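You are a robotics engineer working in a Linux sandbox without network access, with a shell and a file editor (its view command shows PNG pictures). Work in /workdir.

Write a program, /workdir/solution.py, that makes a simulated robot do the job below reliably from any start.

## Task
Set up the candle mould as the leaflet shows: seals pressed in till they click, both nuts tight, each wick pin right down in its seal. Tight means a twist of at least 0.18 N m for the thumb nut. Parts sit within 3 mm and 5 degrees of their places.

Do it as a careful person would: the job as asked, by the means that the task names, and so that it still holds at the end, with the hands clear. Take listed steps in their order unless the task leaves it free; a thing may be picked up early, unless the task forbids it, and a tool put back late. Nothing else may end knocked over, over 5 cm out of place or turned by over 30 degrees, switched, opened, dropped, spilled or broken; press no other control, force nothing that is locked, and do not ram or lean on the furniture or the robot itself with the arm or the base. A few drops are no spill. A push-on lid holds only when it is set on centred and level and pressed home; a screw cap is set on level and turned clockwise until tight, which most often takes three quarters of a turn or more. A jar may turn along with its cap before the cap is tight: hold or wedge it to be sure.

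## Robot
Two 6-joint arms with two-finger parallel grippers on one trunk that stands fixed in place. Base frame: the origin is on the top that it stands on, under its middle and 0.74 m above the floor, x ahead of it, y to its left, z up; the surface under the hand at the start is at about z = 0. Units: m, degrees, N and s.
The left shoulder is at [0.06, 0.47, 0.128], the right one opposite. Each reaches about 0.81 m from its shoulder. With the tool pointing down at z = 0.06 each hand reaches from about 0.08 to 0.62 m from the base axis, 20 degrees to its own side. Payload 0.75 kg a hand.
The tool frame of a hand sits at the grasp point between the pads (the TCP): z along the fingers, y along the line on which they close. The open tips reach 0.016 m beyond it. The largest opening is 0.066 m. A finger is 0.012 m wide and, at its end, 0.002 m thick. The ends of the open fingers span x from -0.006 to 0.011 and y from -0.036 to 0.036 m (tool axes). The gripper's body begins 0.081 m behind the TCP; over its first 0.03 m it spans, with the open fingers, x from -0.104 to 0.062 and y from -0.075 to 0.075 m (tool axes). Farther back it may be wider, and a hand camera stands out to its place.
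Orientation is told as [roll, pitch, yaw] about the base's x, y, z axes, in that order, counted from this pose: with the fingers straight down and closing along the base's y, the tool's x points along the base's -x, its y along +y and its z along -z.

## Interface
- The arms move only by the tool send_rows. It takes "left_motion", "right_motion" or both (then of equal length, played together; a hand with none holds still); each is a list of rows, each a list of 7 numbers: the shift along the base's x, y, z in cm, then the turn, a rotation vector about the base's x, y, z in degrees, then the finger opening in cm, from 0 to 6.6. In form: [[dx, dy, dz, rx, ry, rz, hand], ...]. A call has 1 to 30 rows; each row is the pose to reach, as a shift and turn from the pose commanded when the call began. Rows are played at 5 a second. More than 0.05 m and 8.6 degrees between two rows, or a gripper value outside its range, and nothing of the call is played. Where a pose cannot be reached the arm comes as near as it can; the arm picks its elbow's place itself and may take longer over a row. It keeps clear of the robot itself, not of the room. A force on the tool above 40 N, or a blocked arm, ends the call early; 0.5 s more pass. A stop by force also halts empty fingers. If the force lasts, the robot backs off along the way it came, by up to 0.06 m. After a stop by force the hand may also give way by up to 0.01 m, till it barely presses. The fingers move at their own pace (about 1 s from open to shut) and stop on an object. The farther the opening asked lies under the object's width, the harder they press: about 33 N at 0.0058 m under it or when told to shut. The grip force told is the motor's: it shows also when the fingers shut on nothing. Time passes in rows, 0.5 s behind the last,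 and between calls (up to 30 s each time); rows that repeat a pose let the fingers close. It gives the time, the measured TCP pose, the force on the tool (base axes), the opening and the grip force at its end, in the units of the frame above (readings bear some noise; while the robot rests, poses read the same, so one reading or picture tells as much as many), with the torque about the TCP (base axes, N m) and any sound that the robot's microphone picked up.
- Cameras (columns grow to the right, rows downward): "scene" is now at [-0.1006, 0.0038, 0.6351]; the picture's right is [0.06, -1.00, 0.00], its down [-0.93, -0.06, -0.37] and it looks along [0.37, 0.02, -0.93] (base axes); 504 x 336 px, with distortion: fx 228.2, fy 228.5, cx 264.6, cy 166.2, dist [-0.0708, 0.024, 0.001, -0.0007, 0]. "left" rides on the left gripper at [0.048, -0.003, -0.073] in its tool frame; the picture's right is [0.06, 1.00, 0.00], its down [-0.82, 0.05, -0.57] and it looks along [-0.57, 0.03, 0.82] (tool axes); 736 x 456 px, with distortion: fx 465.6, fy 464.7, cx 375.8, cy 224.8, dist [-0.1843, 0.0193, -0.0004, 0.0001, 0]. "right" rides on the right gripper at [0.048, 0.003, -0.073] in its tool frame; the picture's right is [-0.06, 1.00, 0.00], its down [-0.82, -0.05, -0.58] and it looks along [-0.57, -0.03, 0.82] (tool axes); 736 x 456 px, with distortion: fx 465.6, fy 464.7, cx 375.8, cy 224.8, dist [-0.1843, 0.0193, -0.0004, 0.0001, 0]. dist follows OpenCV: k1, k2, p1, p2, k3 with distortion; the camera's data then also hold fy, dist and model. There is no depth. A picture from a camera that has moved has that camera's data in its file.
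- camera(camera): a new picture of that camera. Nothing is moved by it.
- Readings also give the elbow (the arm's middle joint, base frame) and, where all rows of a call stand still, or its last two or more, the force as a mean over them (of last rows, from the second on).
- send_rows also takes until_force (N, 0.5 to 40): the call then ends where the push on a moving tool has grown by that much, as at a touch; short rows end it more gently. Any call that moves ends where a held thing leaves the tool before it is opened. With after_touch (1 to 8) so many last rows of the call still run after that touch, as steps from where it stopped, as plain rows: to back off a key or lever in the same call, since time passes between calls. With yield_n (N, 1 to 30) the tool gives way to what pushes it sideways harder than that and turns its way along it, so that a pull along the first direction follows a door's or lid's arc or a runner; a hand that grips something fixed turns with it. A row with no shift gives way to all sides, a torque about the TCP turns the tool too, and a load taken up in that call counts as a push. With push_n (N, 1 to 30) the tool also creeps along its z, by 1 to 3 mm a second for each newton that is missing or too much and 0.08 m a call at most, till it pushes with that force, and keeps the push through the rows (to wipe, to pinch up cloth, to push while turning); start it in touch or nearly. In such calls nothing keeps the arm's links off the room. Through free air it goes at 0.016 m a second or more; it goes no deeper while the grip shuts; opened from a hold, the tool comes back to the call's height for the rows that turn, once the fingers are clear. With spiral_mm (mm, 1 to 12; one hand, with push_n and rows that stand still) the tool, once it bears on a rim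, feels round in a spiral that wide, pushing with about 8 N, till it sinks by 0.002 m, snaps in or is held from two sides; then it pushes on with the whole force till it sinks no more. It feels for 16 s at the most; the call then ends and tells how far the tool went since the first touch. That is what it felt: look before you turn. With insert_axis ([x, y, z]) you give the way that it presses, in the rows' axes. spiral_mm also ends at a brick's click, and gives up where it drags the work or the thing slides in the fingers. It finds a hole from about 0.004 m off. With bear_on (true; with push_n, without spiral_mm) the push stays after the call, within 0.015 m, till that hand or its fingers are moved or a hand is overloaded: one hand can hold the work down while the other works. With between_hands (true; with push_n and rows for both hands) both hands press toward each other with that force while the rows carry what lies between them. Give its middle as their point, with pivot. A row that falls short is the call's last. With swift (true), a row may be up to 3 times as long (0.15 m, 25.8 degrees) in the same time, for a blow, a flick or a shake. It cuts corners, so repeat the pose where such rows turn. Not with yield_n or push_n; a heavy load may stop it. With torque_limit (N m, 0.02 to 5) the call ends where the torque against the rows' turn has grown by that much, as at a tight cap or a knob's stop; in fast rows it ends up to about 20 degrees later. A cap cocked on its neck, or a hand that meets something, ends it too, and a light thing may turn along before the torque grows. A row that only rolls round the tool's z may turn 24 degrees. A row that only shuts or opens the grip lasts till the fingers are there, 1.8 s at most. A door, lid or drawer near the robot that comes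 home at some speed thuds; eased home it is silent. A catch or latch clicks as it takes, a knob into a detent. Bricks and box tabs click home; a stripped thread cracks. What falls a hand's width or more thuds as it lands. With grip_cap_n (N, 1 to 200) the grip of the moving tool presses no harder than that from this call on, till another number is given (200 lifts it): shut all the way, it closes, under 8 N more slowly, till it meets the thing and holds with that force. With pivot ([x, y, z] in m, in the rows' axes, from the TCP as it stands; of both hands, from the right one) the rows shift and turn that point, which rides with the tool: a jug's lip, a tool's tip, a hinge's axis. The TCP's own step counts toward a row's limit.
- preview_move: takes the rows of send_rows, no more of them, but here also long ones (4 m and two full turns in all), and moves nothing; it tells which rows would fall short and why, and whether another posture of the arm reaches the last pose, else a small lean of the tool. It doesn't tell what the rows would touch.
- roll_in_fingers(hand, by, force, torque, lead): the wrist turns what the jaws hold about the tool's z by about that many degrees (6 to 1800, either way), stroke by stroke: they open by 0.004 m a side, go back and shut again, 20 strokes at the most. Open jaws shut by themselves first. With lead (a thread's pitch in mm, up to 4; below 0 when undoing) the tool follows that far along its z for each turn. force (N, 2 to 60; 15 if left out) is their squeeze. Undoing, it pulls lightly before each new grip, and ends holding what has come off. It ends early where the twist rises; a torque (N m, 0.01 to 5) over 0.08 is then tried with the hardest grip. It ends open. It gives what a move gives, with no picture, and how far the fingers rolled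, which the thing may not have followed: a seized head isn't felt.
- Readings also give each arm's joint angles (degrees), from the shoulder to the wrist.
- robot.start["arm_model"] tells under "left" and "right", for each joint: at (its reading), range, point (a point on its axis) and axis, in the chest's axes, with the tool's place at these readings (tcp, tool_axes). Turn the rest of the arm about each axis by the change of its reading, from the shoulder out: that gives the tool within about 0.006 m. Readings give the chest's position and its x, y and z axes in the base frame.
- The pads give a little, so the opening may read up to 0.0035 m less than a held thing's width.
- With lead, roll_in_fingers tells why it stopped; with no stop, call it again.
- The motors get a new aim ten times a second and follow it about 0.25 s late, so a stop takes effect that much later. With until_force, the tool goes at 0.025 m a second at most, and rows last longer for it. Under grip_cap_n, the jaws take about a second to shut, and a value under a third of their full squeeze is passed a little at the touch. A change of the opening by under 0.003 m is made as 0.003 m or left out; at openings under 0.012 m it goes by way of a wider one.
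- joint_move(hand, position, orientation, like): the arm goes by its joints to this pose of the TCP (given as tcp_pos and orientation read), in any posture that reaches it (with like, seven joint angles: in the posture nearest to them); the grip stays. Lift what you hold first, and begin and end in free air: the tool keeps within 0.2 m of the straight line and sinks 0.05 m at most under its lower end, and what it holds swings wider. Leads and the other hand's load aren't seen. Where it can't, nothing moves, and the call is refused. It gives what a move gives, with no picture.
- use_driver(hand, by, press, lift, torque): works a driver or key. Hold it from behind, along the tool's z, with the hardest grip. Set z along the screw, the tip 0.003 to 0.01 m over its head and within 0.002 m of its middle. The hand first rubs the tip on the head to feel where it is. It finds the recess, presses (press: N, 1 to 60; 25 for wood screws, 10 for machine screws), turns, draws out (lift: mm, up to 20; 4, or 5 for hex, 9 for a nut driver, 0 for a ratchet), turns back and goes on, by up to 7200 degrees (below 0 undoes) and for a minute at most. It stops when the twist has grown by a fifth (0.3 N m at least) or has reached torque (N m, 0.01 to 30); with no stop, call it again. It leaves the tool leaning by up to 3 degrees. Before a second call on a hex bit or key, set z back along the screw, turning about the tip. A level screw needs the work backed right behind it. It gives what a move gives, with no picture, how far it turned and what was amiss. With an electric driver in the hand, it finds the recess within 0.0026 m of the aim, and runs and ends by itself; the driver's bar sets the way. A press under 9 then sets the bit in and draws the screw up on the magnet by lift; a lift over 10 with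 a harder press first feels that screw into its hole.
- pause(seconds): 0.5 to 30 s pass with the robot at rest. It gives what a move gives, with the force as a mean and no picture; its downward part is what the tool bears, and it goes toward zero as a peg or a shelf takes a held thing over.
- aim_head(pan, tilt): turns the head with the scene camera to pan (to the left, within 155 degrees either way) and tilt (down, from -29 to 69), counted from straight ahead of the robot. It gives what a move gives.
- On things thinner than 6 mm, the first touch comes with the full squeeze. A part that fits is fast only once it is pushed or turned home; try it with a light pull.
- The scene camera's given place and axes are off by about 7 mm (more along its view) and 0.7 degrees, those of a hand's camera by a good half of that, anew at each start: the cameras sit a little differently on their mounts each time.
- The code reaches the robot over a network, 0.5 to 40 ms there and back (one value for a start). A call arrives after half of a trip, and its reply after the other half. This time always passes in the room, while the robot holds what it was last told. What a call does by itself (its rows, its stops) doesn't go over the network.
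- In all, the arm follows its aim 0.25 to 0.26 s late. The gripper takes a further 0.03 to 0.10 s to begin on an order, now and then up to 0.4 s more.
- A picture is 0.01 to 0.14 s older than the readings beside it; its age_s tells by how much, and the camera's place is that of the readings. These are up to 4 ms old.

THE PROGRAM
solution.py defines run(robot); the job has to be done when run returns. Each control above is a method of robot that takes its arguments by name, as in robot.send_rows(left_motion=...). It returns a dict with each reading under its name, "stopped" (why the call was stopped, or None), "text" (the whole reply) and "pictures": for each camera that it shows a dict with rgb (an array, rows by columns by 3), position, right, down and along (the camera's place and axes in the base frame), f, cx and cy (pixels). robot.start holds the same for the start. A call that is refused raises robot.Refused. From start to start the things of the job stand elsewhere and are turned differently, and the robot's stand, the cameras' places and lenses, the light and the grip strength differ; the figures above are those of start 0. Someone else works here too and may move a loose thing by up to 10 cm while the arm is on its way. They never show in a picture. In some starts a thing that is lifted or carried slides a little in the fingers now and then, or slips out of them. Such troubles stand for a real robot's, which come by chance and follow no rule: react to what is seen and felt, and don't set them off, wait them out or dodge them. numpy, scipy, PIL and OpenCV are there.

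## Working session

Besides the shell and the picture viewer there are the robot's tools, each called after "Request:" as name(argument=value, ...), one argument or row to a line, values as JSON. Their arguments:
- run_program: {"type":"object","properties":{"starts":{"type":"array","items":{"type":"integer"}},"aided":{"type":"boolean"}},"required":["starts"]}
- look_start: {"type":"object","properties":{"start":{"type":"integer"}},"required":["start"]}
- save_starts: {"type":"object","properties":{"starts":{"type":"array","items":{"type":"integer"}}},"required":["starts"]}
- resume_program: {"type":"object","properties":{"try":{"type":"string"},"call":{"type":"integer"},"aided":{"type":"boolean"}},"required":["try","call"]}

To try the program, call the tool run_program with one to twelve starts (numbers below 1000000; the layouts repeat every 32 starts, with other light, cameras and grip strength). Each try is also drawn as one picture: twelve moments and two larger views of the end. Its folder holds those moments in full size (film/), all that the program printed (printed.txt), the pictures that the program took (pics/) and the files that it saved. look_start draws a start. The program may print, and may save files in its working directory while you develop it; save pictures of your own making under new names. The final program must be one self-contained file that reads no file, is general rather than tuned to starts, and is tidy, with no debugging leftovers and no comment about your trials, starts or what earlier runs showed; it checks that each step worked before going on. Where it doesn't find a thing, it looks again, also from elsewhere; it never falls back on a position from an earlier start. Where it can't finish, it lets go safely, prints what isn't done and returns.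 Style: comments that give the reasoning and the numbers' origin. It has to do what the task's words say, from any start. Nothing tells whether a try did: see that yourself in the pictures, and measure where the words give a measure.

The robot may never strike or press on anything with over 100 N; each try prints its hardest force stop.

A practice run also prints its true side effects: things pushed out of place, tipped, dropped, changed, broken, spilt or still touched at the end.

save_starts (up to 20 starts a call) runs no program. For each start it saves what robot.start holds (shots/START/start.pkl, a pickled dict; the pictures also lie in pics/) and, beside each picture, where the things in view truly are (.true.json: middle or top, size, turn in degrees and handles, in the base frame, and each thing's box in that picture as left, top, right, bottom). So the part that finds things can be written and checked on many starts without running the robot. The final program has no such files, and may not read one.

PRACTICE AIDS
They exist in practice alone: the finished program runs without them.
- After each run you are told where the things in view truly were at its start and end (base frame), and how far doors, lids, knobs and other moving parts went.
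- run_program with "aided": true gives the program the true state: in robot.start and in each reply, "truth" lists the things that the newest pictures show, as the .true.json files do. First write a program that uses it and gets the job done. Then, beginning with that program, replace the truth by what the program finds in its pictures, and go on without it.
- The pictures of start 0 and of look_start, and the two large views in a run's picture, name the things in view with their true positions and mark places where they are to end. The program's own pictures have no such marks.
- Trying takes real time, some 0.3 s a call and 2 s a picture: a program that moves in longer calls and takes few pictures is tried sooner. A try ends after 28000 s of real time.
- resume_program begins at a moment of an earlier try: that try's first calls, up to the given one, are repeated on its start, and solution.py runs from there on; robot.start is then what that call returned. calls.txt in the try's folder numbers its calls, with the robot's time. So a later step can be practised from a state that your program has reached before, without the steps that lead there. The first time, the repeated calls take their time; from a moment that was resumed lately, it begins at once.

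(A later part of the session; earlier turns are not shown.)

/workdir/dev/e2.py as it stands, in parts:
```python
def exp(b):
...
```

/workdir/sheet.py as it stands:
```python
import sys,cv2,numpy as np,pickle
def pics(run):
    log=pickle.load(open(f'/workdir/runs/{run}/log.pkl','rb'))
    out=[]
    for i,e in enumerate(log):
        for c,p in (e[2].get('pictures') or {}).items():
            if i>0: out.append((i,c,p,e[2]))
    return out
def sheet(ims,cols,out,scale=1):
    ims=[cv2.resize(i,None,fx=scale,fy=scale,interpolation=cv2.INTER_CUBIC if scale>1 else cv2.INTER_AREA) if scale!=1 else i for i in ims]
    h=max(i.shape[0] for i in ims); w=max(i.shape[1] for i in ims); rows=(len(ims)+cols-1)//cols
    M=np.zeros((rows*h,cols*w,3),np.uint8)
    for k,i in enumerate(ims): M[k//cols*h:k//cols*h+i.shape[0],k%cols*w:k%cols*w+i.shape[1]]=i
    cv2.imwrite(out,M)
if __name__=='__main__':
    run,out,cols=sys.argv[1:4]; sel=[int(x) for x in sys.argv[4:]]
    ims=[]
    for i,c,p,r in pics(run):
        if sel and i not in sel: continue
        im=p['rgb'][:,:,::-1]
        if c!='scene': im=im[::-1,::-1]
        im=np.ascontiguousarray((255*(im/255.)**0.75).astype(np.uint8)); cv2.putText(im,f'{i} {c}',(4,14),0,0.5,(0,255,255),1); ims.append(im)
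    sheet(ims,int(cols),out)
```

View /workdir/v/a.png

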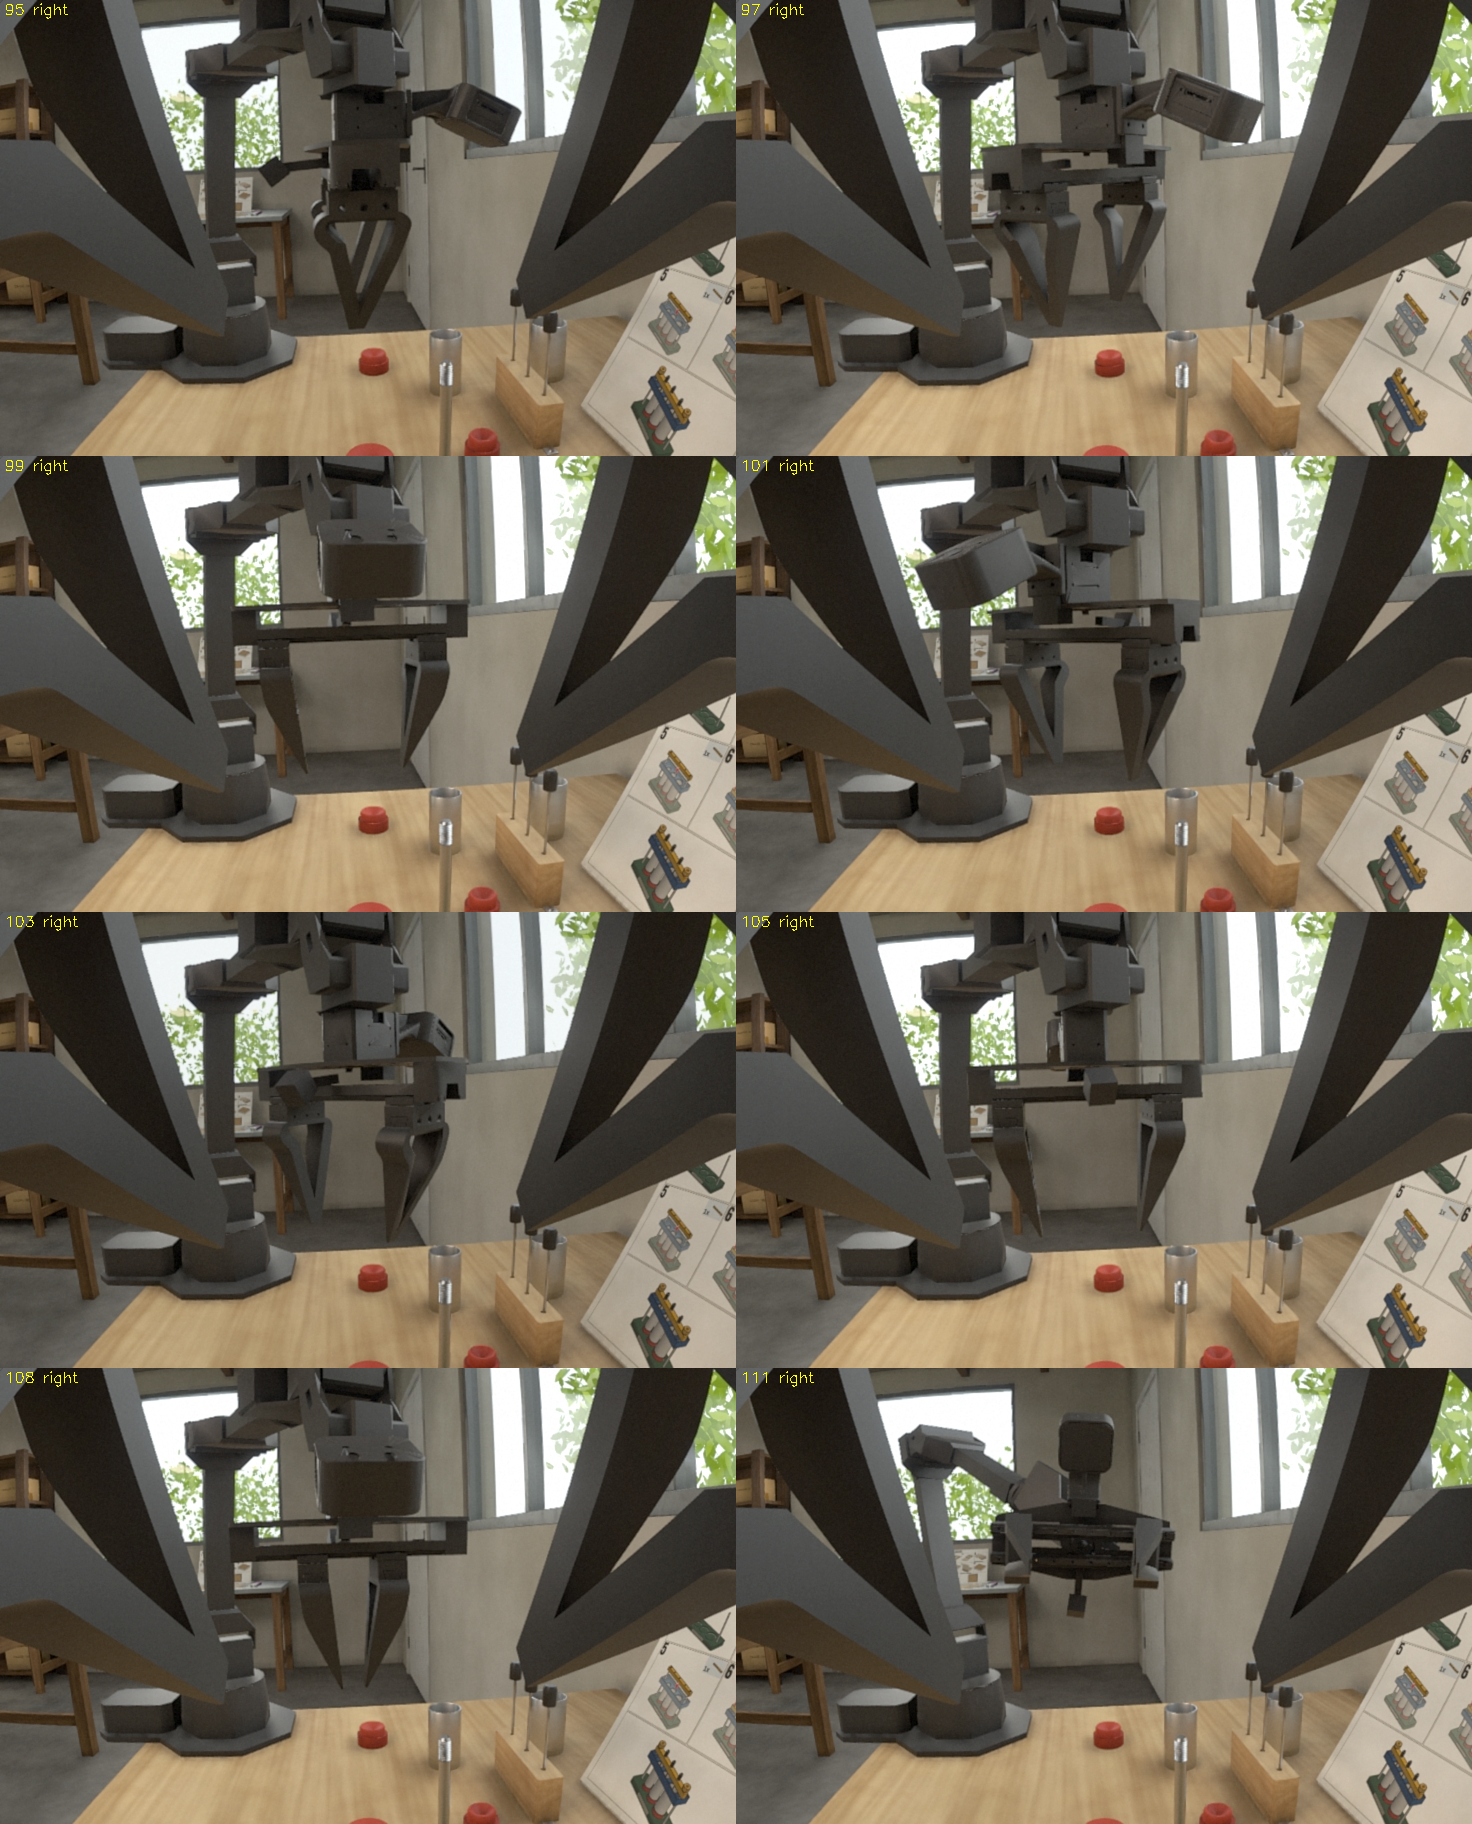

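View /workdir/v/b.png

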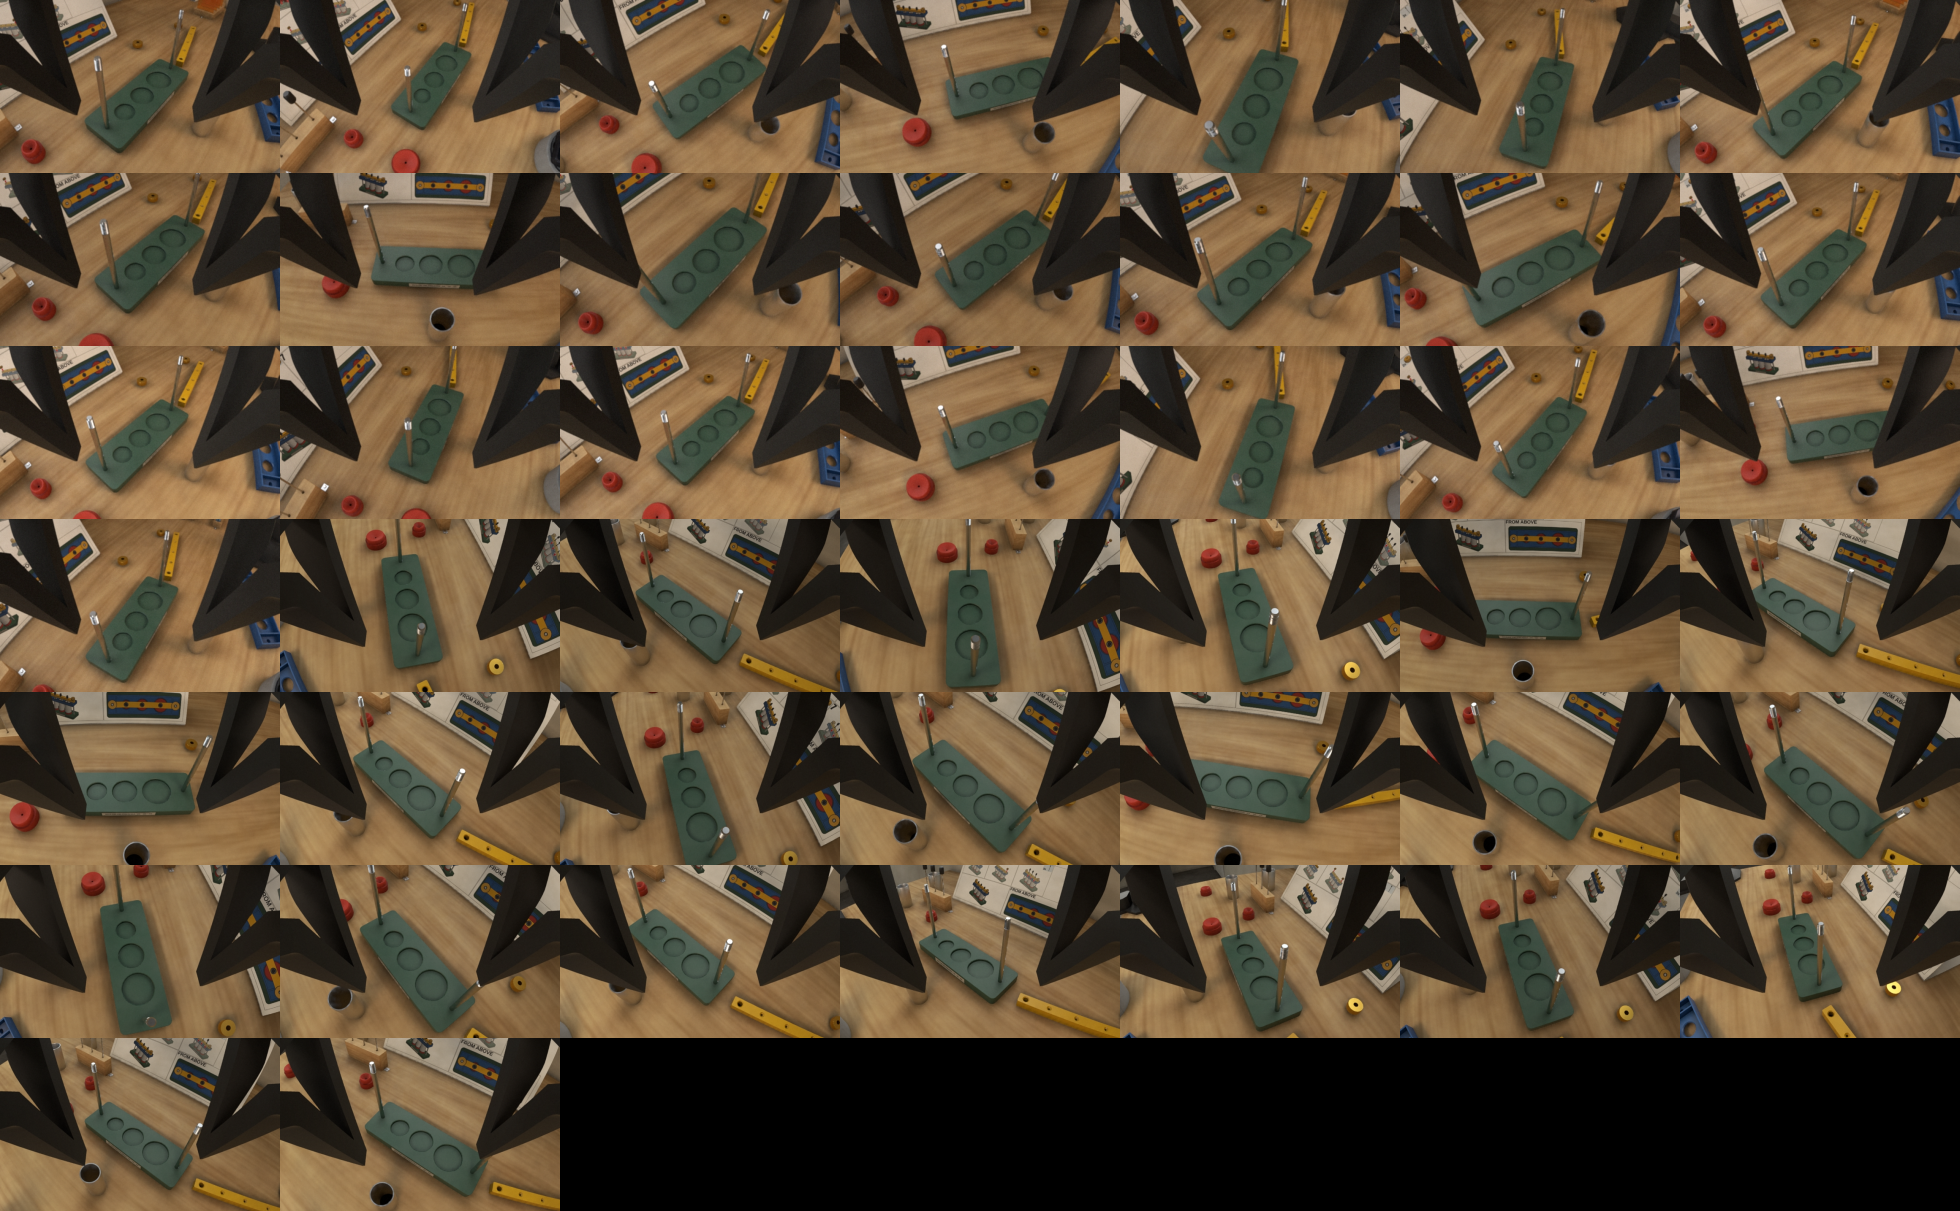

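```bash
cd /workdir && cat > dev/vis0.py <<'E'
import numpy as np, cv2, pickle
from scipy.spatial.transform import Rotation as Rot
from scipy.optimize import least_squares
def T(R=np.eye(3),p=(0,0,0)):
    M=np.eye(4); M[:3,:3]=R; M[:3,3]=p; return M
def inv(M): return T(M[:3,:3].T,-M[:3,:3].T@M[:3,3])
def rv(w): return cv2.Rodrigues(np.asarray(w,float))[0]
def ex(x): return T(rv(x[3:6]),x[:3])
def lg(M): return np.r_[M[:3,3],Rot.from_matrix(M[:3,:3]).as_rotvec()]
def ap(M,P): return np.asarray(P)@M[:3,:3].T+M[:3,3]
R0=np.diag([-1.,1,-1])
def rpy(r,p,y): return Rot.from_euler('xyz',[r,p,y],degrees=True).as_matrix()@R0
def Rz(d): return rv([0,0,np.radians(d)])
class View:
    def __init__(s,pic):
        s.rgb=pic['rgb']; s.f=np.array([pic['f'],pic['fy']]); s.c=np.array([pic['cx'],pic['cy']]); s.d=np.array(pic['dist'],float)
        U,_,V=np.linalg.svd(np.array([pic['right'],pic['down'],pic['along']]).T)
        s.T=T(U@V,pic['position'])
        s.im=cv2.GaussianBlur(s.rgb.astype(np.float32),(0,0),0.8); s.h,s.w=s.rgb.shape[:2]
        s.mask=np.zeros((s.h,s.w),np.uint8)
    def px(s,P):
        P=np.asarray(P); z=np.maximum(P[...,2],1e-4); x=P[...,0]/z; y=P[...,1]/z; r=np.minimum(x*x+y*y,2.0); k1,k2,p1,p2,k3=s.d
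        g=1+k1*r+k2*r*r
        return np.stack([x*g+2*p1*x*y+p2*(r+2*x*x),y*g+p1*(r+2*y*y)+2*p2*x*y],-1)*s.f+s.c
    def ray(s,uv):
        K=np.array([[s.f[0],0,s.c[0]],[0,s.f[1],s.c[1]],[0,0,1]])
        q=cv2.undistortPointsIter(np.asarray(uv,float).reshape(-1,1,2),K,s.d,None,None,(3,30,1e-8)).reshape(-1,2)
        return np.c_[q,np.ones(len(q))]
    def samp(s,im,uv):
        sh=uv.shape[:-1]; u=uv.reshape(sh[0],-1,2).astype(np.float32)
        o=cv2.remap(im,u[...,0],u[...,1],cv2.INTER_LINEAR,borderMode=cv2.BORDER_REPLICATE)
        return o.reshape(sh+im.shape[2:])
def circ(c,r,n=48,a0=0,a1=2*np.pi):
    a=a0+(np.arange(n)+.5)/n*(a1-a0); return np.array(c)+r*np.c_[np.cos(a),np.sin(a),0*a], np.c_[-np.sin(a),np.cos(a),0*a]
def line(a,b,n):
    a=np.array(a,float);b=np.array(b,float); t=(np.arange(n)+.5)/n; return a+t[:,None]*(b-a), np.tile((b-a)/np.linalg.norm(b-a),(n,1))
def sil(c,r,z0,z1,eye,n):
    d=eye[:2]-np.array(c[:2]); L=np.linalg.norm(d); a=np.arctan2(d[1],d[0]); b=np.arccos(min(r/L,1)); o=[]
    for s in(1,-1):
        q=np.array(c[:2])+r*np.array([np.cos(a+s*b),np.sin(a+s*b)]); o.append(line([*q,z0],[*q,z1],n) if s<0 else line([*q,z1],[*q,z0],n))
    return o
def hit_cyl(P,eye,c,r,z0,z1):
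    d=eye-P; o=P[:,:2]-c[:2]; a=(d[:,:2]**2).sum(1)+1e-12; b=(o*d[:,:2]).sum(1); cc=(o*o).sum(1)-r*r; D=b*b-a*cc; s=np.sqrt(np.maximum(D,0))
    ta=(z0-P[:,2])/(d[:,2]+1e-12); tb=(z1-P[:,2])/(d[:,2]+1e-12)
    lo=np.maximum.reduce([(-b-s)/a,np.minimum(ta,tb),0*a]); hi=np.minimum.reduce([(-b+s)/a,np.maximum(ta,tb),0*a+1])
    return (D>0)&(hi>lo)
def hit_box(P,eye,lo,hi):
    d=eye-P+1e-12; ta=(np.array(lo)-P)/d; tb=(np.array(hi)-P)/d
    return np.minimum(np.maximum(ta,tb).min(1),1)>np.maximum(np.minimum(ta,tb).max(1),0)
def search(v,M,P,Tn,rng,im=None):
    """edge search; returns uv of the edge, normals, strength"""
    im=v.im if im is None else im
    uv=v.px(ap(M,P)); t=v.px(ap(M,P+Tn*1e-4))-uv; t/=np.linalg.norm(t,axis=1,keepdims=True)+1e-12; n=np.c_[t[:,1],-t[:,0]]
    st=0.5; k=np.arange(-rng-1,rng+1.01,st)
    g=uv[:,None,None]+k[None,:,None,None]*n[:,None,None]+np.array([-1.5,0,1.5])[None,None,:,None]*t[:,None,None]
    pr=v.samp(im,g).mean(2); pr=pr.reshape(len(P),len(k),-1)
    G=np.linalg.norm(pr[:,2:]-pr[:,:-2],axis=2); kk=k[1:-1]
    pk=(G[:,1:-1]>=G[:,2:])&(G[:,1:-1]>G[:,:-2])
    sc=np.where(pk,np.sqrt(G[:,1:-1])*np.exp(-0.5*(kk[1:-1]/(0.7*rng))**2),0); j=sc.argmax(1)+1; i=np.arange(len(P))
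    a,b,c=G[i,j-1],G[i,j],G[i,j+1]; off=kk[j]+st*np.clip(0.5*(a-c)/(a-2*b+c-1e-9),-1,1)
    ok=(sc.max(1)>0)&(uv[:,0]>3)&(uv[:,0]<v.w-4)&(uv[:,1]>3)&(uv[:,1]<v.h-4)&(v.samp(v.mask,uv[:,None])[:,0]==0)&(ap(M,P)[:,2]>0.01)
    return uv+off[:,None]*n,n,b*ok
def load(run):
    log=pickle.load(open(f'/workdir/runs/{run}/log.pkl','rb')); out=[]; last=log[0][2]
    for i,e in enumerate(log):
        if 'left_tcp_pos' in e[2]: last=e[2]
        for c,p in (e[2].get('pictures') or {}).items():
            v=View(p); v.name=c; v.i=i; v.read=last; v.cmd=e[3]; out.append(v)
    return out
def draw(v,items,scale=2,flip=True):
    im=cv2.resize((255*(v.rgb[:,:,::-1]/255.)**0.7).astype(np.uint8),None,fx=scale,fy=scale,interpolation=cv2.INTER_CUBIC)
    for uv,col in items:
        for p in np.asarray(uv).reshape(-1,2):
            if abs(p).max()<3000: cv2.circle(im,tuple(int(x*16) for x in (p+.5)*scale-.5),14,col,-1,cv2.LINE_AA,4)
    return np.ascontiguousarray(im[::-1,::-1]) if flip and v.name!='scene' else im
E
cat > dev/fitbase.py <<'E'
import sys; sys.path.insert(0,'/workdir/dev'); sys.path.insert(0,'/workdir')
from vis0 import *
from sheet import sheet
S=dict(L=.115,W=.04,H=.016,rc=.008,x1=-.054,x2=-.008,x3=.047,r1=.0175,r2=.0215,r3=.0255,px=.098,pr=.004,ph=.152)
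def model(S,eye):
    L,W,H,rc=S['L'],S['W'],S['H'],S['rc']; E=[]
    for z in (H,0):
        for s in(1,-1):
            E+= [line([-s*(L-rc),-s*W,z],[s*(L-rc),-s*W,z],30),line([s*L,-s*(W-rc),z],[s*L,s*(W-rc),z],12)]
        for k,(a,b) in enumerate([(1,1),(-1,1),(-1,-1),(1,-1)]): E.append(circ([a*(L-rc),b*(W-rc),z],rc,3,k*np.pi/2,(k+1)*np.pi/2))
    n0=sum(len(e[0]) for e in E)
    for k in'123': E.append(circ([S['x'+k],0,H],S['r'+k],36))
    for s in(1,-1): E+=sil([s*S['px'],0],S['pr'],H+.002,.149,eye,20)
    P=np.vstack([e[0] for e in E]); Tn=np.vstack([e[1] for e in E])
    out=np.c_[Tn[:,1],-Tn[:,0],0*Tn[:,0]]; front=((eye-P)*out).sum(1)>0
    vis=np.ones(len(P),bool); vis[:n0]=(P[:n0,2]>0.001)|front[:n0]
    for s in(1,-1):
        h=hit_cyl(P,eye,np.array([s*S['px'],0]),S['pr']+.0015,H,.153); h[-80:]=False; vis&=~h
    return P,Tn,vis
def fingermask(V):
    m=np.median(np.array([v.im.max(2) for v in V]),0); mx=np.max(np.array([v.im.max(2) for v in V]),0)
    return cv2.dilate((mx<70).astype(np.uint8),np.ones((9,9),np.uint8))
def fit(v,M,S,rngs=(12,8,5,3,2)):
    for rng in rngs:
        P,Tn,vis=model(S,inv(M)[:3,3]); q,n,g=search(v,M,P,Tn,rng); w=np.minimum(g/4,1)*vis
        f=lambda x:w*((v.px(ap(M@ex(x),P))-q)*n).sum(1)
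        r=least_squares(f,np.zeros(6),loss='cauchy',f_scale=max(rng/5,.4),x_scale=[.001]*3+[.01]*3,max_nfev=8); M=M@ex(r.x)
    return M,q,n,w,r.fun
def coarse(v,M):
    im=v.im; gr=np.clip((im[...,1]-im[...,0])/(im.sum(2)+10)*30,-1,1)*(1-v.mask)
    P=np.array([[a*.115,b*.04,z] for a in(1,-1) for b in(1,-1) for z in(0,.016)]); uv=v.px(ap(M,P))
    t=np.zeros((v.h,v.w),np.float32); cv2.fillConvexPoly(t,cv2.convexHull(uv.astype(np.int32)),1)
    R=70; sc=cv2.matchTemplate(cv2.copyMakeBorder(gr.astype(np.float32),R,R,R,R,cv2.BORDER_CONSTANT),t,cv2.TM_CCORR)
    j,i=np.unravel_index(sc.argmax(),sc.shape); d=(np.array([i,j])-R)/v.f
    return T(rv([-d[1],d[0],0]))@M
if __name__=='__main__':
    V=[v for v in load('007_start3') if 0<v.i<92]
    for h in('left','right'):
        m=fingermask([v for v in V if v.name==h])
        for v in V:
            if v.name==h: v.mask=m
    B=T(Rz(-90),[.305,-.03,0])
    for v in V: v.M=fit(v,coarse(v,inv(v.T)@B),S)[0]
    keys=['W','H','rc','x1','x2','x3','r1','r2','r3','px','pr']
    for it in range(5):
        for v in V: v.M,v.q,v.n,v.wt,v.res=fit(v,v.M,S,(4,3,2))
        # Gauss-Newton with poses marginalised
        A=0;b=0
        for v in V:
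            eye=inv(v.M)[:3,3]
            def f(x):
                S2=dict(S)
                for k,d in zip(keys,x[6:]): S2[k]+=d
                return v.wt*((v.px(ap(v.M@ex(x),model(S2,eye)[0]))-v.q)*v.n).sum(1)
            n=6+len(keys); r=f(np.zeros(n)); J=np.array([(f(e*1e-6)-r)/1e-6 for e in np.eye(n)]).T; w=1/(1+(r/.5)**2); Hh=J.T@(J*w[:,None]); g=J.T@(w*r)
            K=Hh[6:,:6]@np.linalg.inv(Hh[:6,:6]); A=A+Hh[6:,6:]-K@Hh[:6,6:]; b=b+g[6:]-K@g[:6]
        for k,d in zip(keys,-np.linalg.solve(A,b)): S[k]+=d
        print({k:round(float(S[k])*1000,2) for k in keys},np.round(np.mean([np.median(abs(v.res[v.wt>.5])) for v in V]),3))
    sheet([draw(v,[(v.px(ap(v.M,model(S,inv(v.M)[:3,3])[0]))[v.wt>0],(0,0,255))])[100:800,300:1200] for v in V[::8]],2,'/workdir/v/a.png')
    pickle.dump([(v.name,v.i,v.T,B@inv(v.M),v.read,v.cmd,np.median(abs(v.res[v.wt>.5]))) for v in V],open('/workdir/dev/calib.pkl','wb'))
    for v in V:
        d=lg(inv(v.T)@B@inv(v.M)); print(v.name,v.i,np.round(d[:3]*1000,1),np.round(np.degrees(d[3:]),2),round(np.median(abs(v.res[v.wt>.5])),2))
E
python3 dev/fitbase.py
```

```text
{'W': 39.94, 'H': 16.4, 'rc': 8.27, 'x1': -54.2, 'x2': -7.79, 'x3': 47.42, 'r1': 17.4, 'r2': 21.53, 'r3': 25.42, 'px': 98.07, 'pr': 3.93} 0.415
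{'W': 39.9, 'H': 16.77, 'rc': 8.36, 'x1': -54.42, 'x2': -7.63, 'x3': 47.94, 'r1': 17.35, 'r2': 21.57, 'r3': 25.36, 'px': 98.13, 'pr': 3.9} 0.385
{'W': 39.87, 'H': 17.07, 'rc': 8.39, 'x1': -54.67, 'x2': -7.5, 'x3': 48.53, 'r1': 17.33, 'r2': 21.61, 'r3': 25.34, 'px': 98.17, 'pr': 3.89} 0.366
{'W': 39.87, 'H': 17.24, 'rc': 8.39, 'x1': -54.9, 'x2': -7.38, 'x3': 48.97, 'r1': 17.36, 'r2': 21.66, 'r3': 25.38, 'px': 98.17, 'pr': 3.88} 0.345
{'W': 39.88, 'H': 17.3, 'rc': 8.39, 'x1': -55.12, 'x2': -7.26, 'x3': 49.24, 'r1': 17.41, 'r2': 21.72, 'r3': 25.44, 'px': 98.14, 'pr': 3.88} 0.332
left 4 [-6.1 -1.8  0.4] [ 0.05  2.67 -3.65] 0.29
left 6 [-6.7 -0.8  1. ] [ 0.09  2.83 -3.73] 0.36
left 8 [-6.  -3.5  1.2] [-0.19  2.62 -3.69] 0.3
left 10 [-6.  -3.1  0.8] [ 0.01  2.5  -3.83] 0.32
left 12 [-6.  -0.9  0.9] [ 0.08  2.75 -3.53] 0.36
left 14 [-6.2 -1.3  0.9] [ 0.01  2.88 -3.54] 0.27
left 16 [ -9.9 -18.9  -0.7] [-2.89  2.92 -1.57] 0.73
left 18 [-6.5 -2.3  0.8] [-0.12  2.67 -3.6 ] 0.28
left 20 [-7.4 -5.4  0.1] [-0.24  2.8  -3.82] 0.37
left 22 [-6.4 -2.3  1. ] [-0.11  2.72 -3.76] 0.33
left 24 [-5.9 -2.1  1.7] [ 0.01  2.65 -3.65] 0.3
left 26 [ 1.3 -1.1 -0.1] [ 0.26  0.66 -1.35] 0.57
left 28 [-5.  -8.9 -4.2] [-1.02  1.93 -0.92] 0.69
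left 30 [-6.7 -1.3 -0. ] [ 0.06  2.69 -3.74] 0.27
left 32 [-6.5 -2.7  0.6] [-0.14  2.73 -3.62] 0.26
left 34 [-7.  -1.6  1. ] [ 0.01  2.88 -3.53] 0.32
left 36 [-6.5 -1.1  0.2] [ 0.11  2.65 -3.69] 0.29
left 38 [-5.6 -2.8  1. ] [ 0.01  2.54 -3.8 ] 0.29
left 40 [-6.2 -1.6  0.7] [-0.    2.85 -3.63] 0.3
left 42 [-5.9 -1.9  1. ] [-0.03  2.71 -3.69] 0.29
left 44 [-5.8 -2.1  0.6] [ 0.19  2.54 -3.88] 0.32
left 46 [-6.3 -1.3  0.8] [ 0.09  2.81 -3.72] 0.3
right 49 [7.4 3.8 0.4] [ 0.36 -2.76 -0.43] 0.25
right 51 [7.7 1.4 0.1] [-1.48 -2.15 -0.59] 0.31
right 53 [6.7 2.  0.7] [ 0.45 -2.41 -0.73] 0.31
right 55 [5.9 2.7 0.6] [ 0.17 -2.23 -1.07] 0.29
right 57 [ 7.9 -2.3 -0.3] [-2.46 -1.09  0.61] 0.34
right 59 [7.4 1.1 0.3] [-1.8  -1.53 -0.64] 0.33
right 61 [ 7.9 -3.1 -0.3] [-2.56 -1.07  0.61] 0.27
right 63 [8.4 0.7 0.5] [-1.47 -2.42 -0.5 ] 0.3
right 65 [6.7 2.6 0.8] [ 0.01 -2.54 -0.58] 0.32
right 67 [8.7 0.1 1. ] [-1.52 -2.57 -0.37] 0.31
right 69 [ 8.7 -3.2  0.9] [-2.64 -1.6   0.09] 0.26
right 71 [ 9.6 -0.5  1. ] [-1.81 -2.5   0.4 ] 0.26
right 73 [9.  0.1 1. ] [-1.48 -2.6  -0.16] 0.32
right 75 [8.5 3.  1.3] [ 0.05 -2.93  0.02] 0.29
right 77 [8.2 0.9 1.2] [-1.15 -2.58 -0.55] 0.3
right 79 [7.7 1.3 1. ] [-1.39 -2.5  -0.5 ] 0.32
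right 81 [6.9 1.1 0.5] [-1.59 -1.53 -0.9 ] 0.29
right 83 [5.7 0.2 0.5] [-0.11 -1.93 -1.21] 0.32
right 85 [6.4 3.9 0.1] [ 0.17 -2.32 -0.76] 0.43
right 87 [ 5.2  2.7 -0.7] [ 0.51 -2.06 -0.99] 0.37
right 89 [8.  0.8 0.4] [-1.65 -2.09 -0.29] 0.31
right 91 [ 8.6 -0.1  0.8] [-1.8  -2.16 -0.14] 0.28
```

View /workdir/v/a.png

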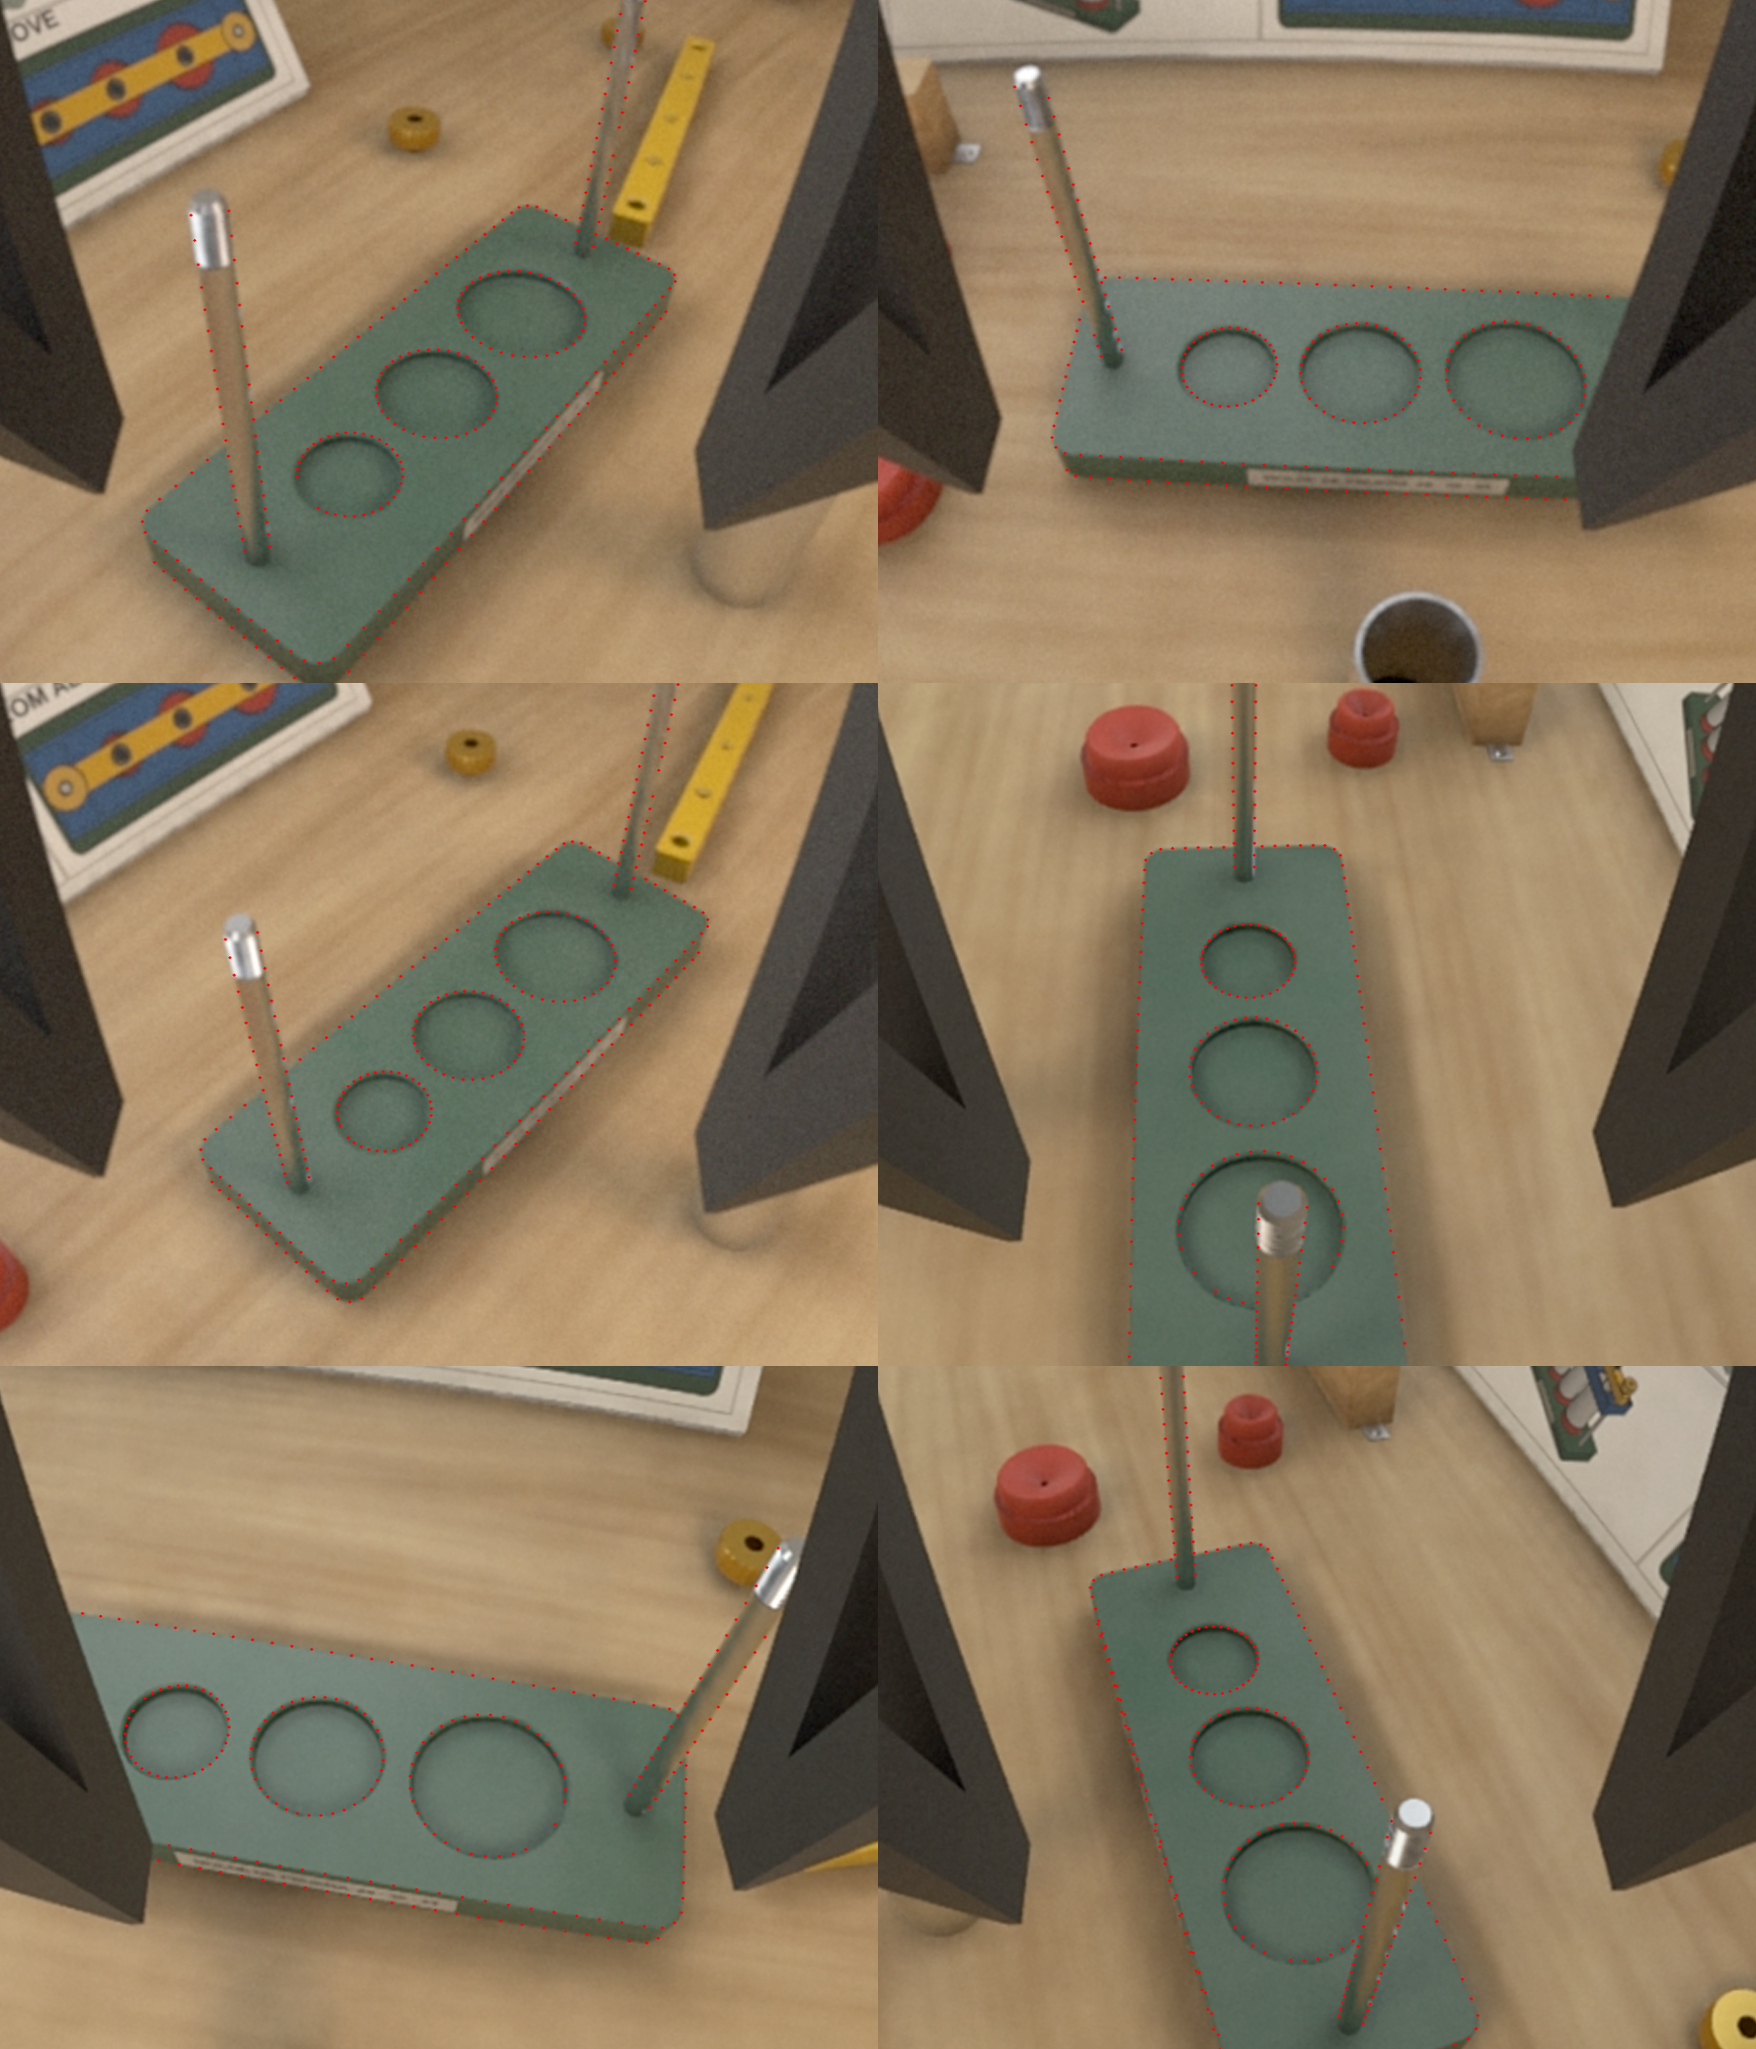

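```bash
cd /workdir && python3 - <<'E'
import re
s=open('dev/vis0.py').read()
s=s.replace("def search(v,M,P,Tn,rng,im=None):","def search(v,M,P,Tn,rng,im=None,pol=None):")
s=s.replace("kk=k[1:-1]\n","kk=k[1:-1]\n    if pol is not None: G=G*((pr[:,2:]-pr[:,:-2]).sum(2)*pol[:,None]>=0)\n")
open('dev/vis0.py','w').write(s)
s=open('dev/fitbase.py').read()
s=s.replace("H=.016,rc=.008,x1=-.054,x2=-.008,x3=.047","H=.018,rc=.008,x1=-.057,x2=-.008,x3=.049")
s=s.replace("q,n,g=search(v,M,P,Tn,rng)","pol=np.zeros(len(P)); pol[-188:-80]=-1; q,n,g=search(v,M,P,Tn,rng,pol=pol)")
s=s.replace("    sheet([draw","    if 0: sheet([draw")
s=s.replace("for it in range(5)","for it in range(8)")
open('dev/fitbase.py','w').write(s)
E
python3 dev/fitbase.py | head -30
cat > dev/kin.py <<'E'
from vis0 import *
SIDE={'left':1,'right':-1}
def chain(h,q):
    """q: 6 joint readings in rad -> list of (point, axis), tool pose"""
    s=SIDE[h]; M=T(p=[.06,.47*s,.128]); out=[]
    for off,ax,a in zip([(0,0,0),(0,0,0),(.06,0,.3),(0,0,.2),(0,0,.1),(0,0,.1047)],[(0,0,-s),(0,1,0),(0,1,0),(0,0,-s),(0,1,0),(0,0,-s)],q):
        M=M@T(rv(np.array(ax)*a),off); out.append((M[:3,3].copy(),M[:3,:3]@np.array(ax,float),M.copy()))
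    return out,M@T(p=[0,0,.095])
def qof(r,h): return np.radians(np.delete(r[h+'_joint angles'],2))
if __name__=='__main__':
    C=pickle.load(open('/workdir/dev/calib.pkl','rb'))
    for h,i,Tr,Tt,r,cmd,e in C[::5]:
        M=chain(h,qof(r,h))[1]; Mr=T(rpy(*r[h+'_orientation']),r[h+'_tcp_pos']); d=lg(inv(Mr)@M); print(h,np.round(d[:3]*1000,2),np.round(np.degrees(d[3:]),2),np.round(lg(inv(Mr)@Tr),4))
E
cd dev; python3 kin.py
```

```text
{'W': 39.98, 'H': 17.45, 'rc': 8.26, 'x1': -56.5, 'x2': -7.47, 'x3': 49.5, 'r1': 17.67, 'r2': 21.67, 'r3': 25.63, 'px': 98.05, 'pr': 3.93} 0.355
{'W': 39.97, 'H': 17.21, 'rc': 8.35, 'x1': -56.29, 'x2': -7.25, 'x3': 49.72, 'r1': 17.74, 'r2': 21.74, 'r3': 25.7, 'px': 98.02, 'pr': 3.9} 0.308
{'W': 39.97, 'H': 17.06, 'rc': 8.38, 'x1': -56.18, 'x2': -7.14, 'x3': 49.83, 'r1': 17.78, 'r2': 21.77, 'r3': 25.74, 'px': 97.99, 'pr': 3.88} 0.311
{'W': 39.97, 'H': 16.96, 'rc': 8.39, 'x1': -56.13, 'x2': -7.08, 'x3': 49.9, 'r1': 17.8, 'r2': 21.8, 'r3': 25.77, 'px': 97.97, 'pr': 3.87} 0.31
{'W': 39.98, 'H': 16.89, 'rc': 8.41, 'x1': -56.09, 'x2': -7.05, 'x3': 49.94, 'r1': 17.81, 'r2': 21.81, 'r3': 25.79, 'px': 97.95, 'pr': 3.87} 0.31
{'W': 39.98, 'H': 16.84, 'rc': 8.42, 'x1': -56.08, 'x2': -7.03, 'x3': 49.96, 'r1': 17.82, 'r2': 21.81, 'r3': 25.8, 'px': 97.94, 'pr': 3.87} 0.31
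{'W': 39.99, 'H': 16.81, 'rc': 8.42, 'x1': -56.07, 'x2': -7.02, 'x3': 49.97, 'r1': 17.82, 'r2': 21.82, 'r3': 25.81, 'px': 97.93, 'pr': 3.86} 0.311
{'W': 39.99, 'H': 16.77, 'rc': 8.43, 'x1': -56.06, 'x2': -7.02, 'x3': 49.98, 'r1': 17.83, 'r2': 21.82, 'r3': 25.81, 'px': 97.93, 'pr': 3.86} 0.313
left 4 [-6.7 -1.5  0.2] [ 0.1   2.74 -3.65] 0.34
left 6 [-7.2 -0.6  0.4] [ 0.12  2.9  -3.75] 0.31
left 8 [-6.3 -2.   0.8] [ 0.05  2.66 -3.73] 0.27
left 10 [-6.2 -2.1 -0. ] [ 0.18  2.5  -3.79] 0.3
left 12 [-6.3 -0.2  0.5] [ 0.17  2.78 -3.64] 0.33
left 14 [-6.3 -0.3  0.4] [ 0.16  2.89 -3.57] 0.28
left 16 [-6.8 -0.5 -0.1] [ 0.21  2.74 -3.77] 0.3
left 18 [-6.8 -0.6  0. ] [ 0.18  2.69 -3.71] 0.32
left 20 [-7.5 -4.2 -0.9] [-0.02  2.76 -3.82] 0.34
left 22 [-6.3 -1.2  0.8] [ 0.1   2.66 -3.81] 0.32
left 24 [-6.1 -0.4  1. ] [ 0.31  2.66 -3.74] 0.27
left 26 [-6.8 -0.5 -0. ] [ 0.27  2.7  -3.76] 0.36
left 28 [  3.2 -13.9  -0.1] [-1.69  0.35 -0.52] 0.54
left 30 [-6.9 -0.2 -0.2] [ 0.24  2.7  -3.83] 0.29
left 32 [-6.7 -0.8  0.1] [ 0.16  2.75 -3.72] 0.3
left 34 [-7.   0.2 -0.2] [ 0.29  2.88 -3.6 ] 0.33
left 36 [-6.9  0.3 -0.3] [ 0.34  2.7  -3.76] 0.27
left 38 [-5.3 -0.2  0.4] [ 0.43  2.46 -3.84] 0.25
left 40 [-5.9  0.1  0.4] [ 0.27  2.8  -3.69] 0.28
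left 42 [-6.  -0.3  0.6] [ 0.21  2.7  -3.78] 0.27
left 44 [-5.   0.3 -0.1] [ 0.58  2.39 -3.85] 0.28
left 46 [-6.4  0.3  0.3] [ 0.34  2.8  -3.8 ] 0.32
left [-0.58 -0.27  0.36] [0.01 0.05 0.03] [ 0.0479 -0.0021 -0.0733 -0.4905 -0.4615  1.4605]
left [-0.24  0.27  0.58] [-0.01  0.08  0.  ] [ 0.0483 -0.0022 -0.0727 -0.4901 -0.4612  1.4598]
left [-0.21 -0.42  0.88] [-0.07  0.1   0.03] [ 0.0481 -0.0023 -0.0731 -0.4918 -0.4615  1.4591]
left [-0.42  0.53  0.21] [-0.05  0.04  0.  ] [ 0.0484 -0.0017 -0.0734 -0.4913 -0.4607  1.4598]
left [ 0.1  -0.29 -0.11] [0.09 0.   0.05] [ 0.0474 -0.0018 -0.0731 -0.4899 -0.4615  1.4596]
right [-0.33 -0.2  -0.24] [ 0.07 -0.05 -0.09] [ 0.0478  0.0032 -0.0721 -0.4689 -0.4991  1.5739]
right [-0.07 -0.29  0.41] [-0.02  0.08 -0.11] [ 0.0476  0.0031 -0.0723 -0.4697 -0.4983  1.5739]
right [-0.13 -0.32 -0.05] [-0.04  0.1   0.07] [ 0.0474  0.0027 -0.073  -0.4685 -0.4981  1.5759]
right [-0.36  0.12 -0.19] [ 0.01  0.03 -0.09] [ 0.0476  0.0028 -0.0726 -0.4688 -0.4986  1.5745]
```

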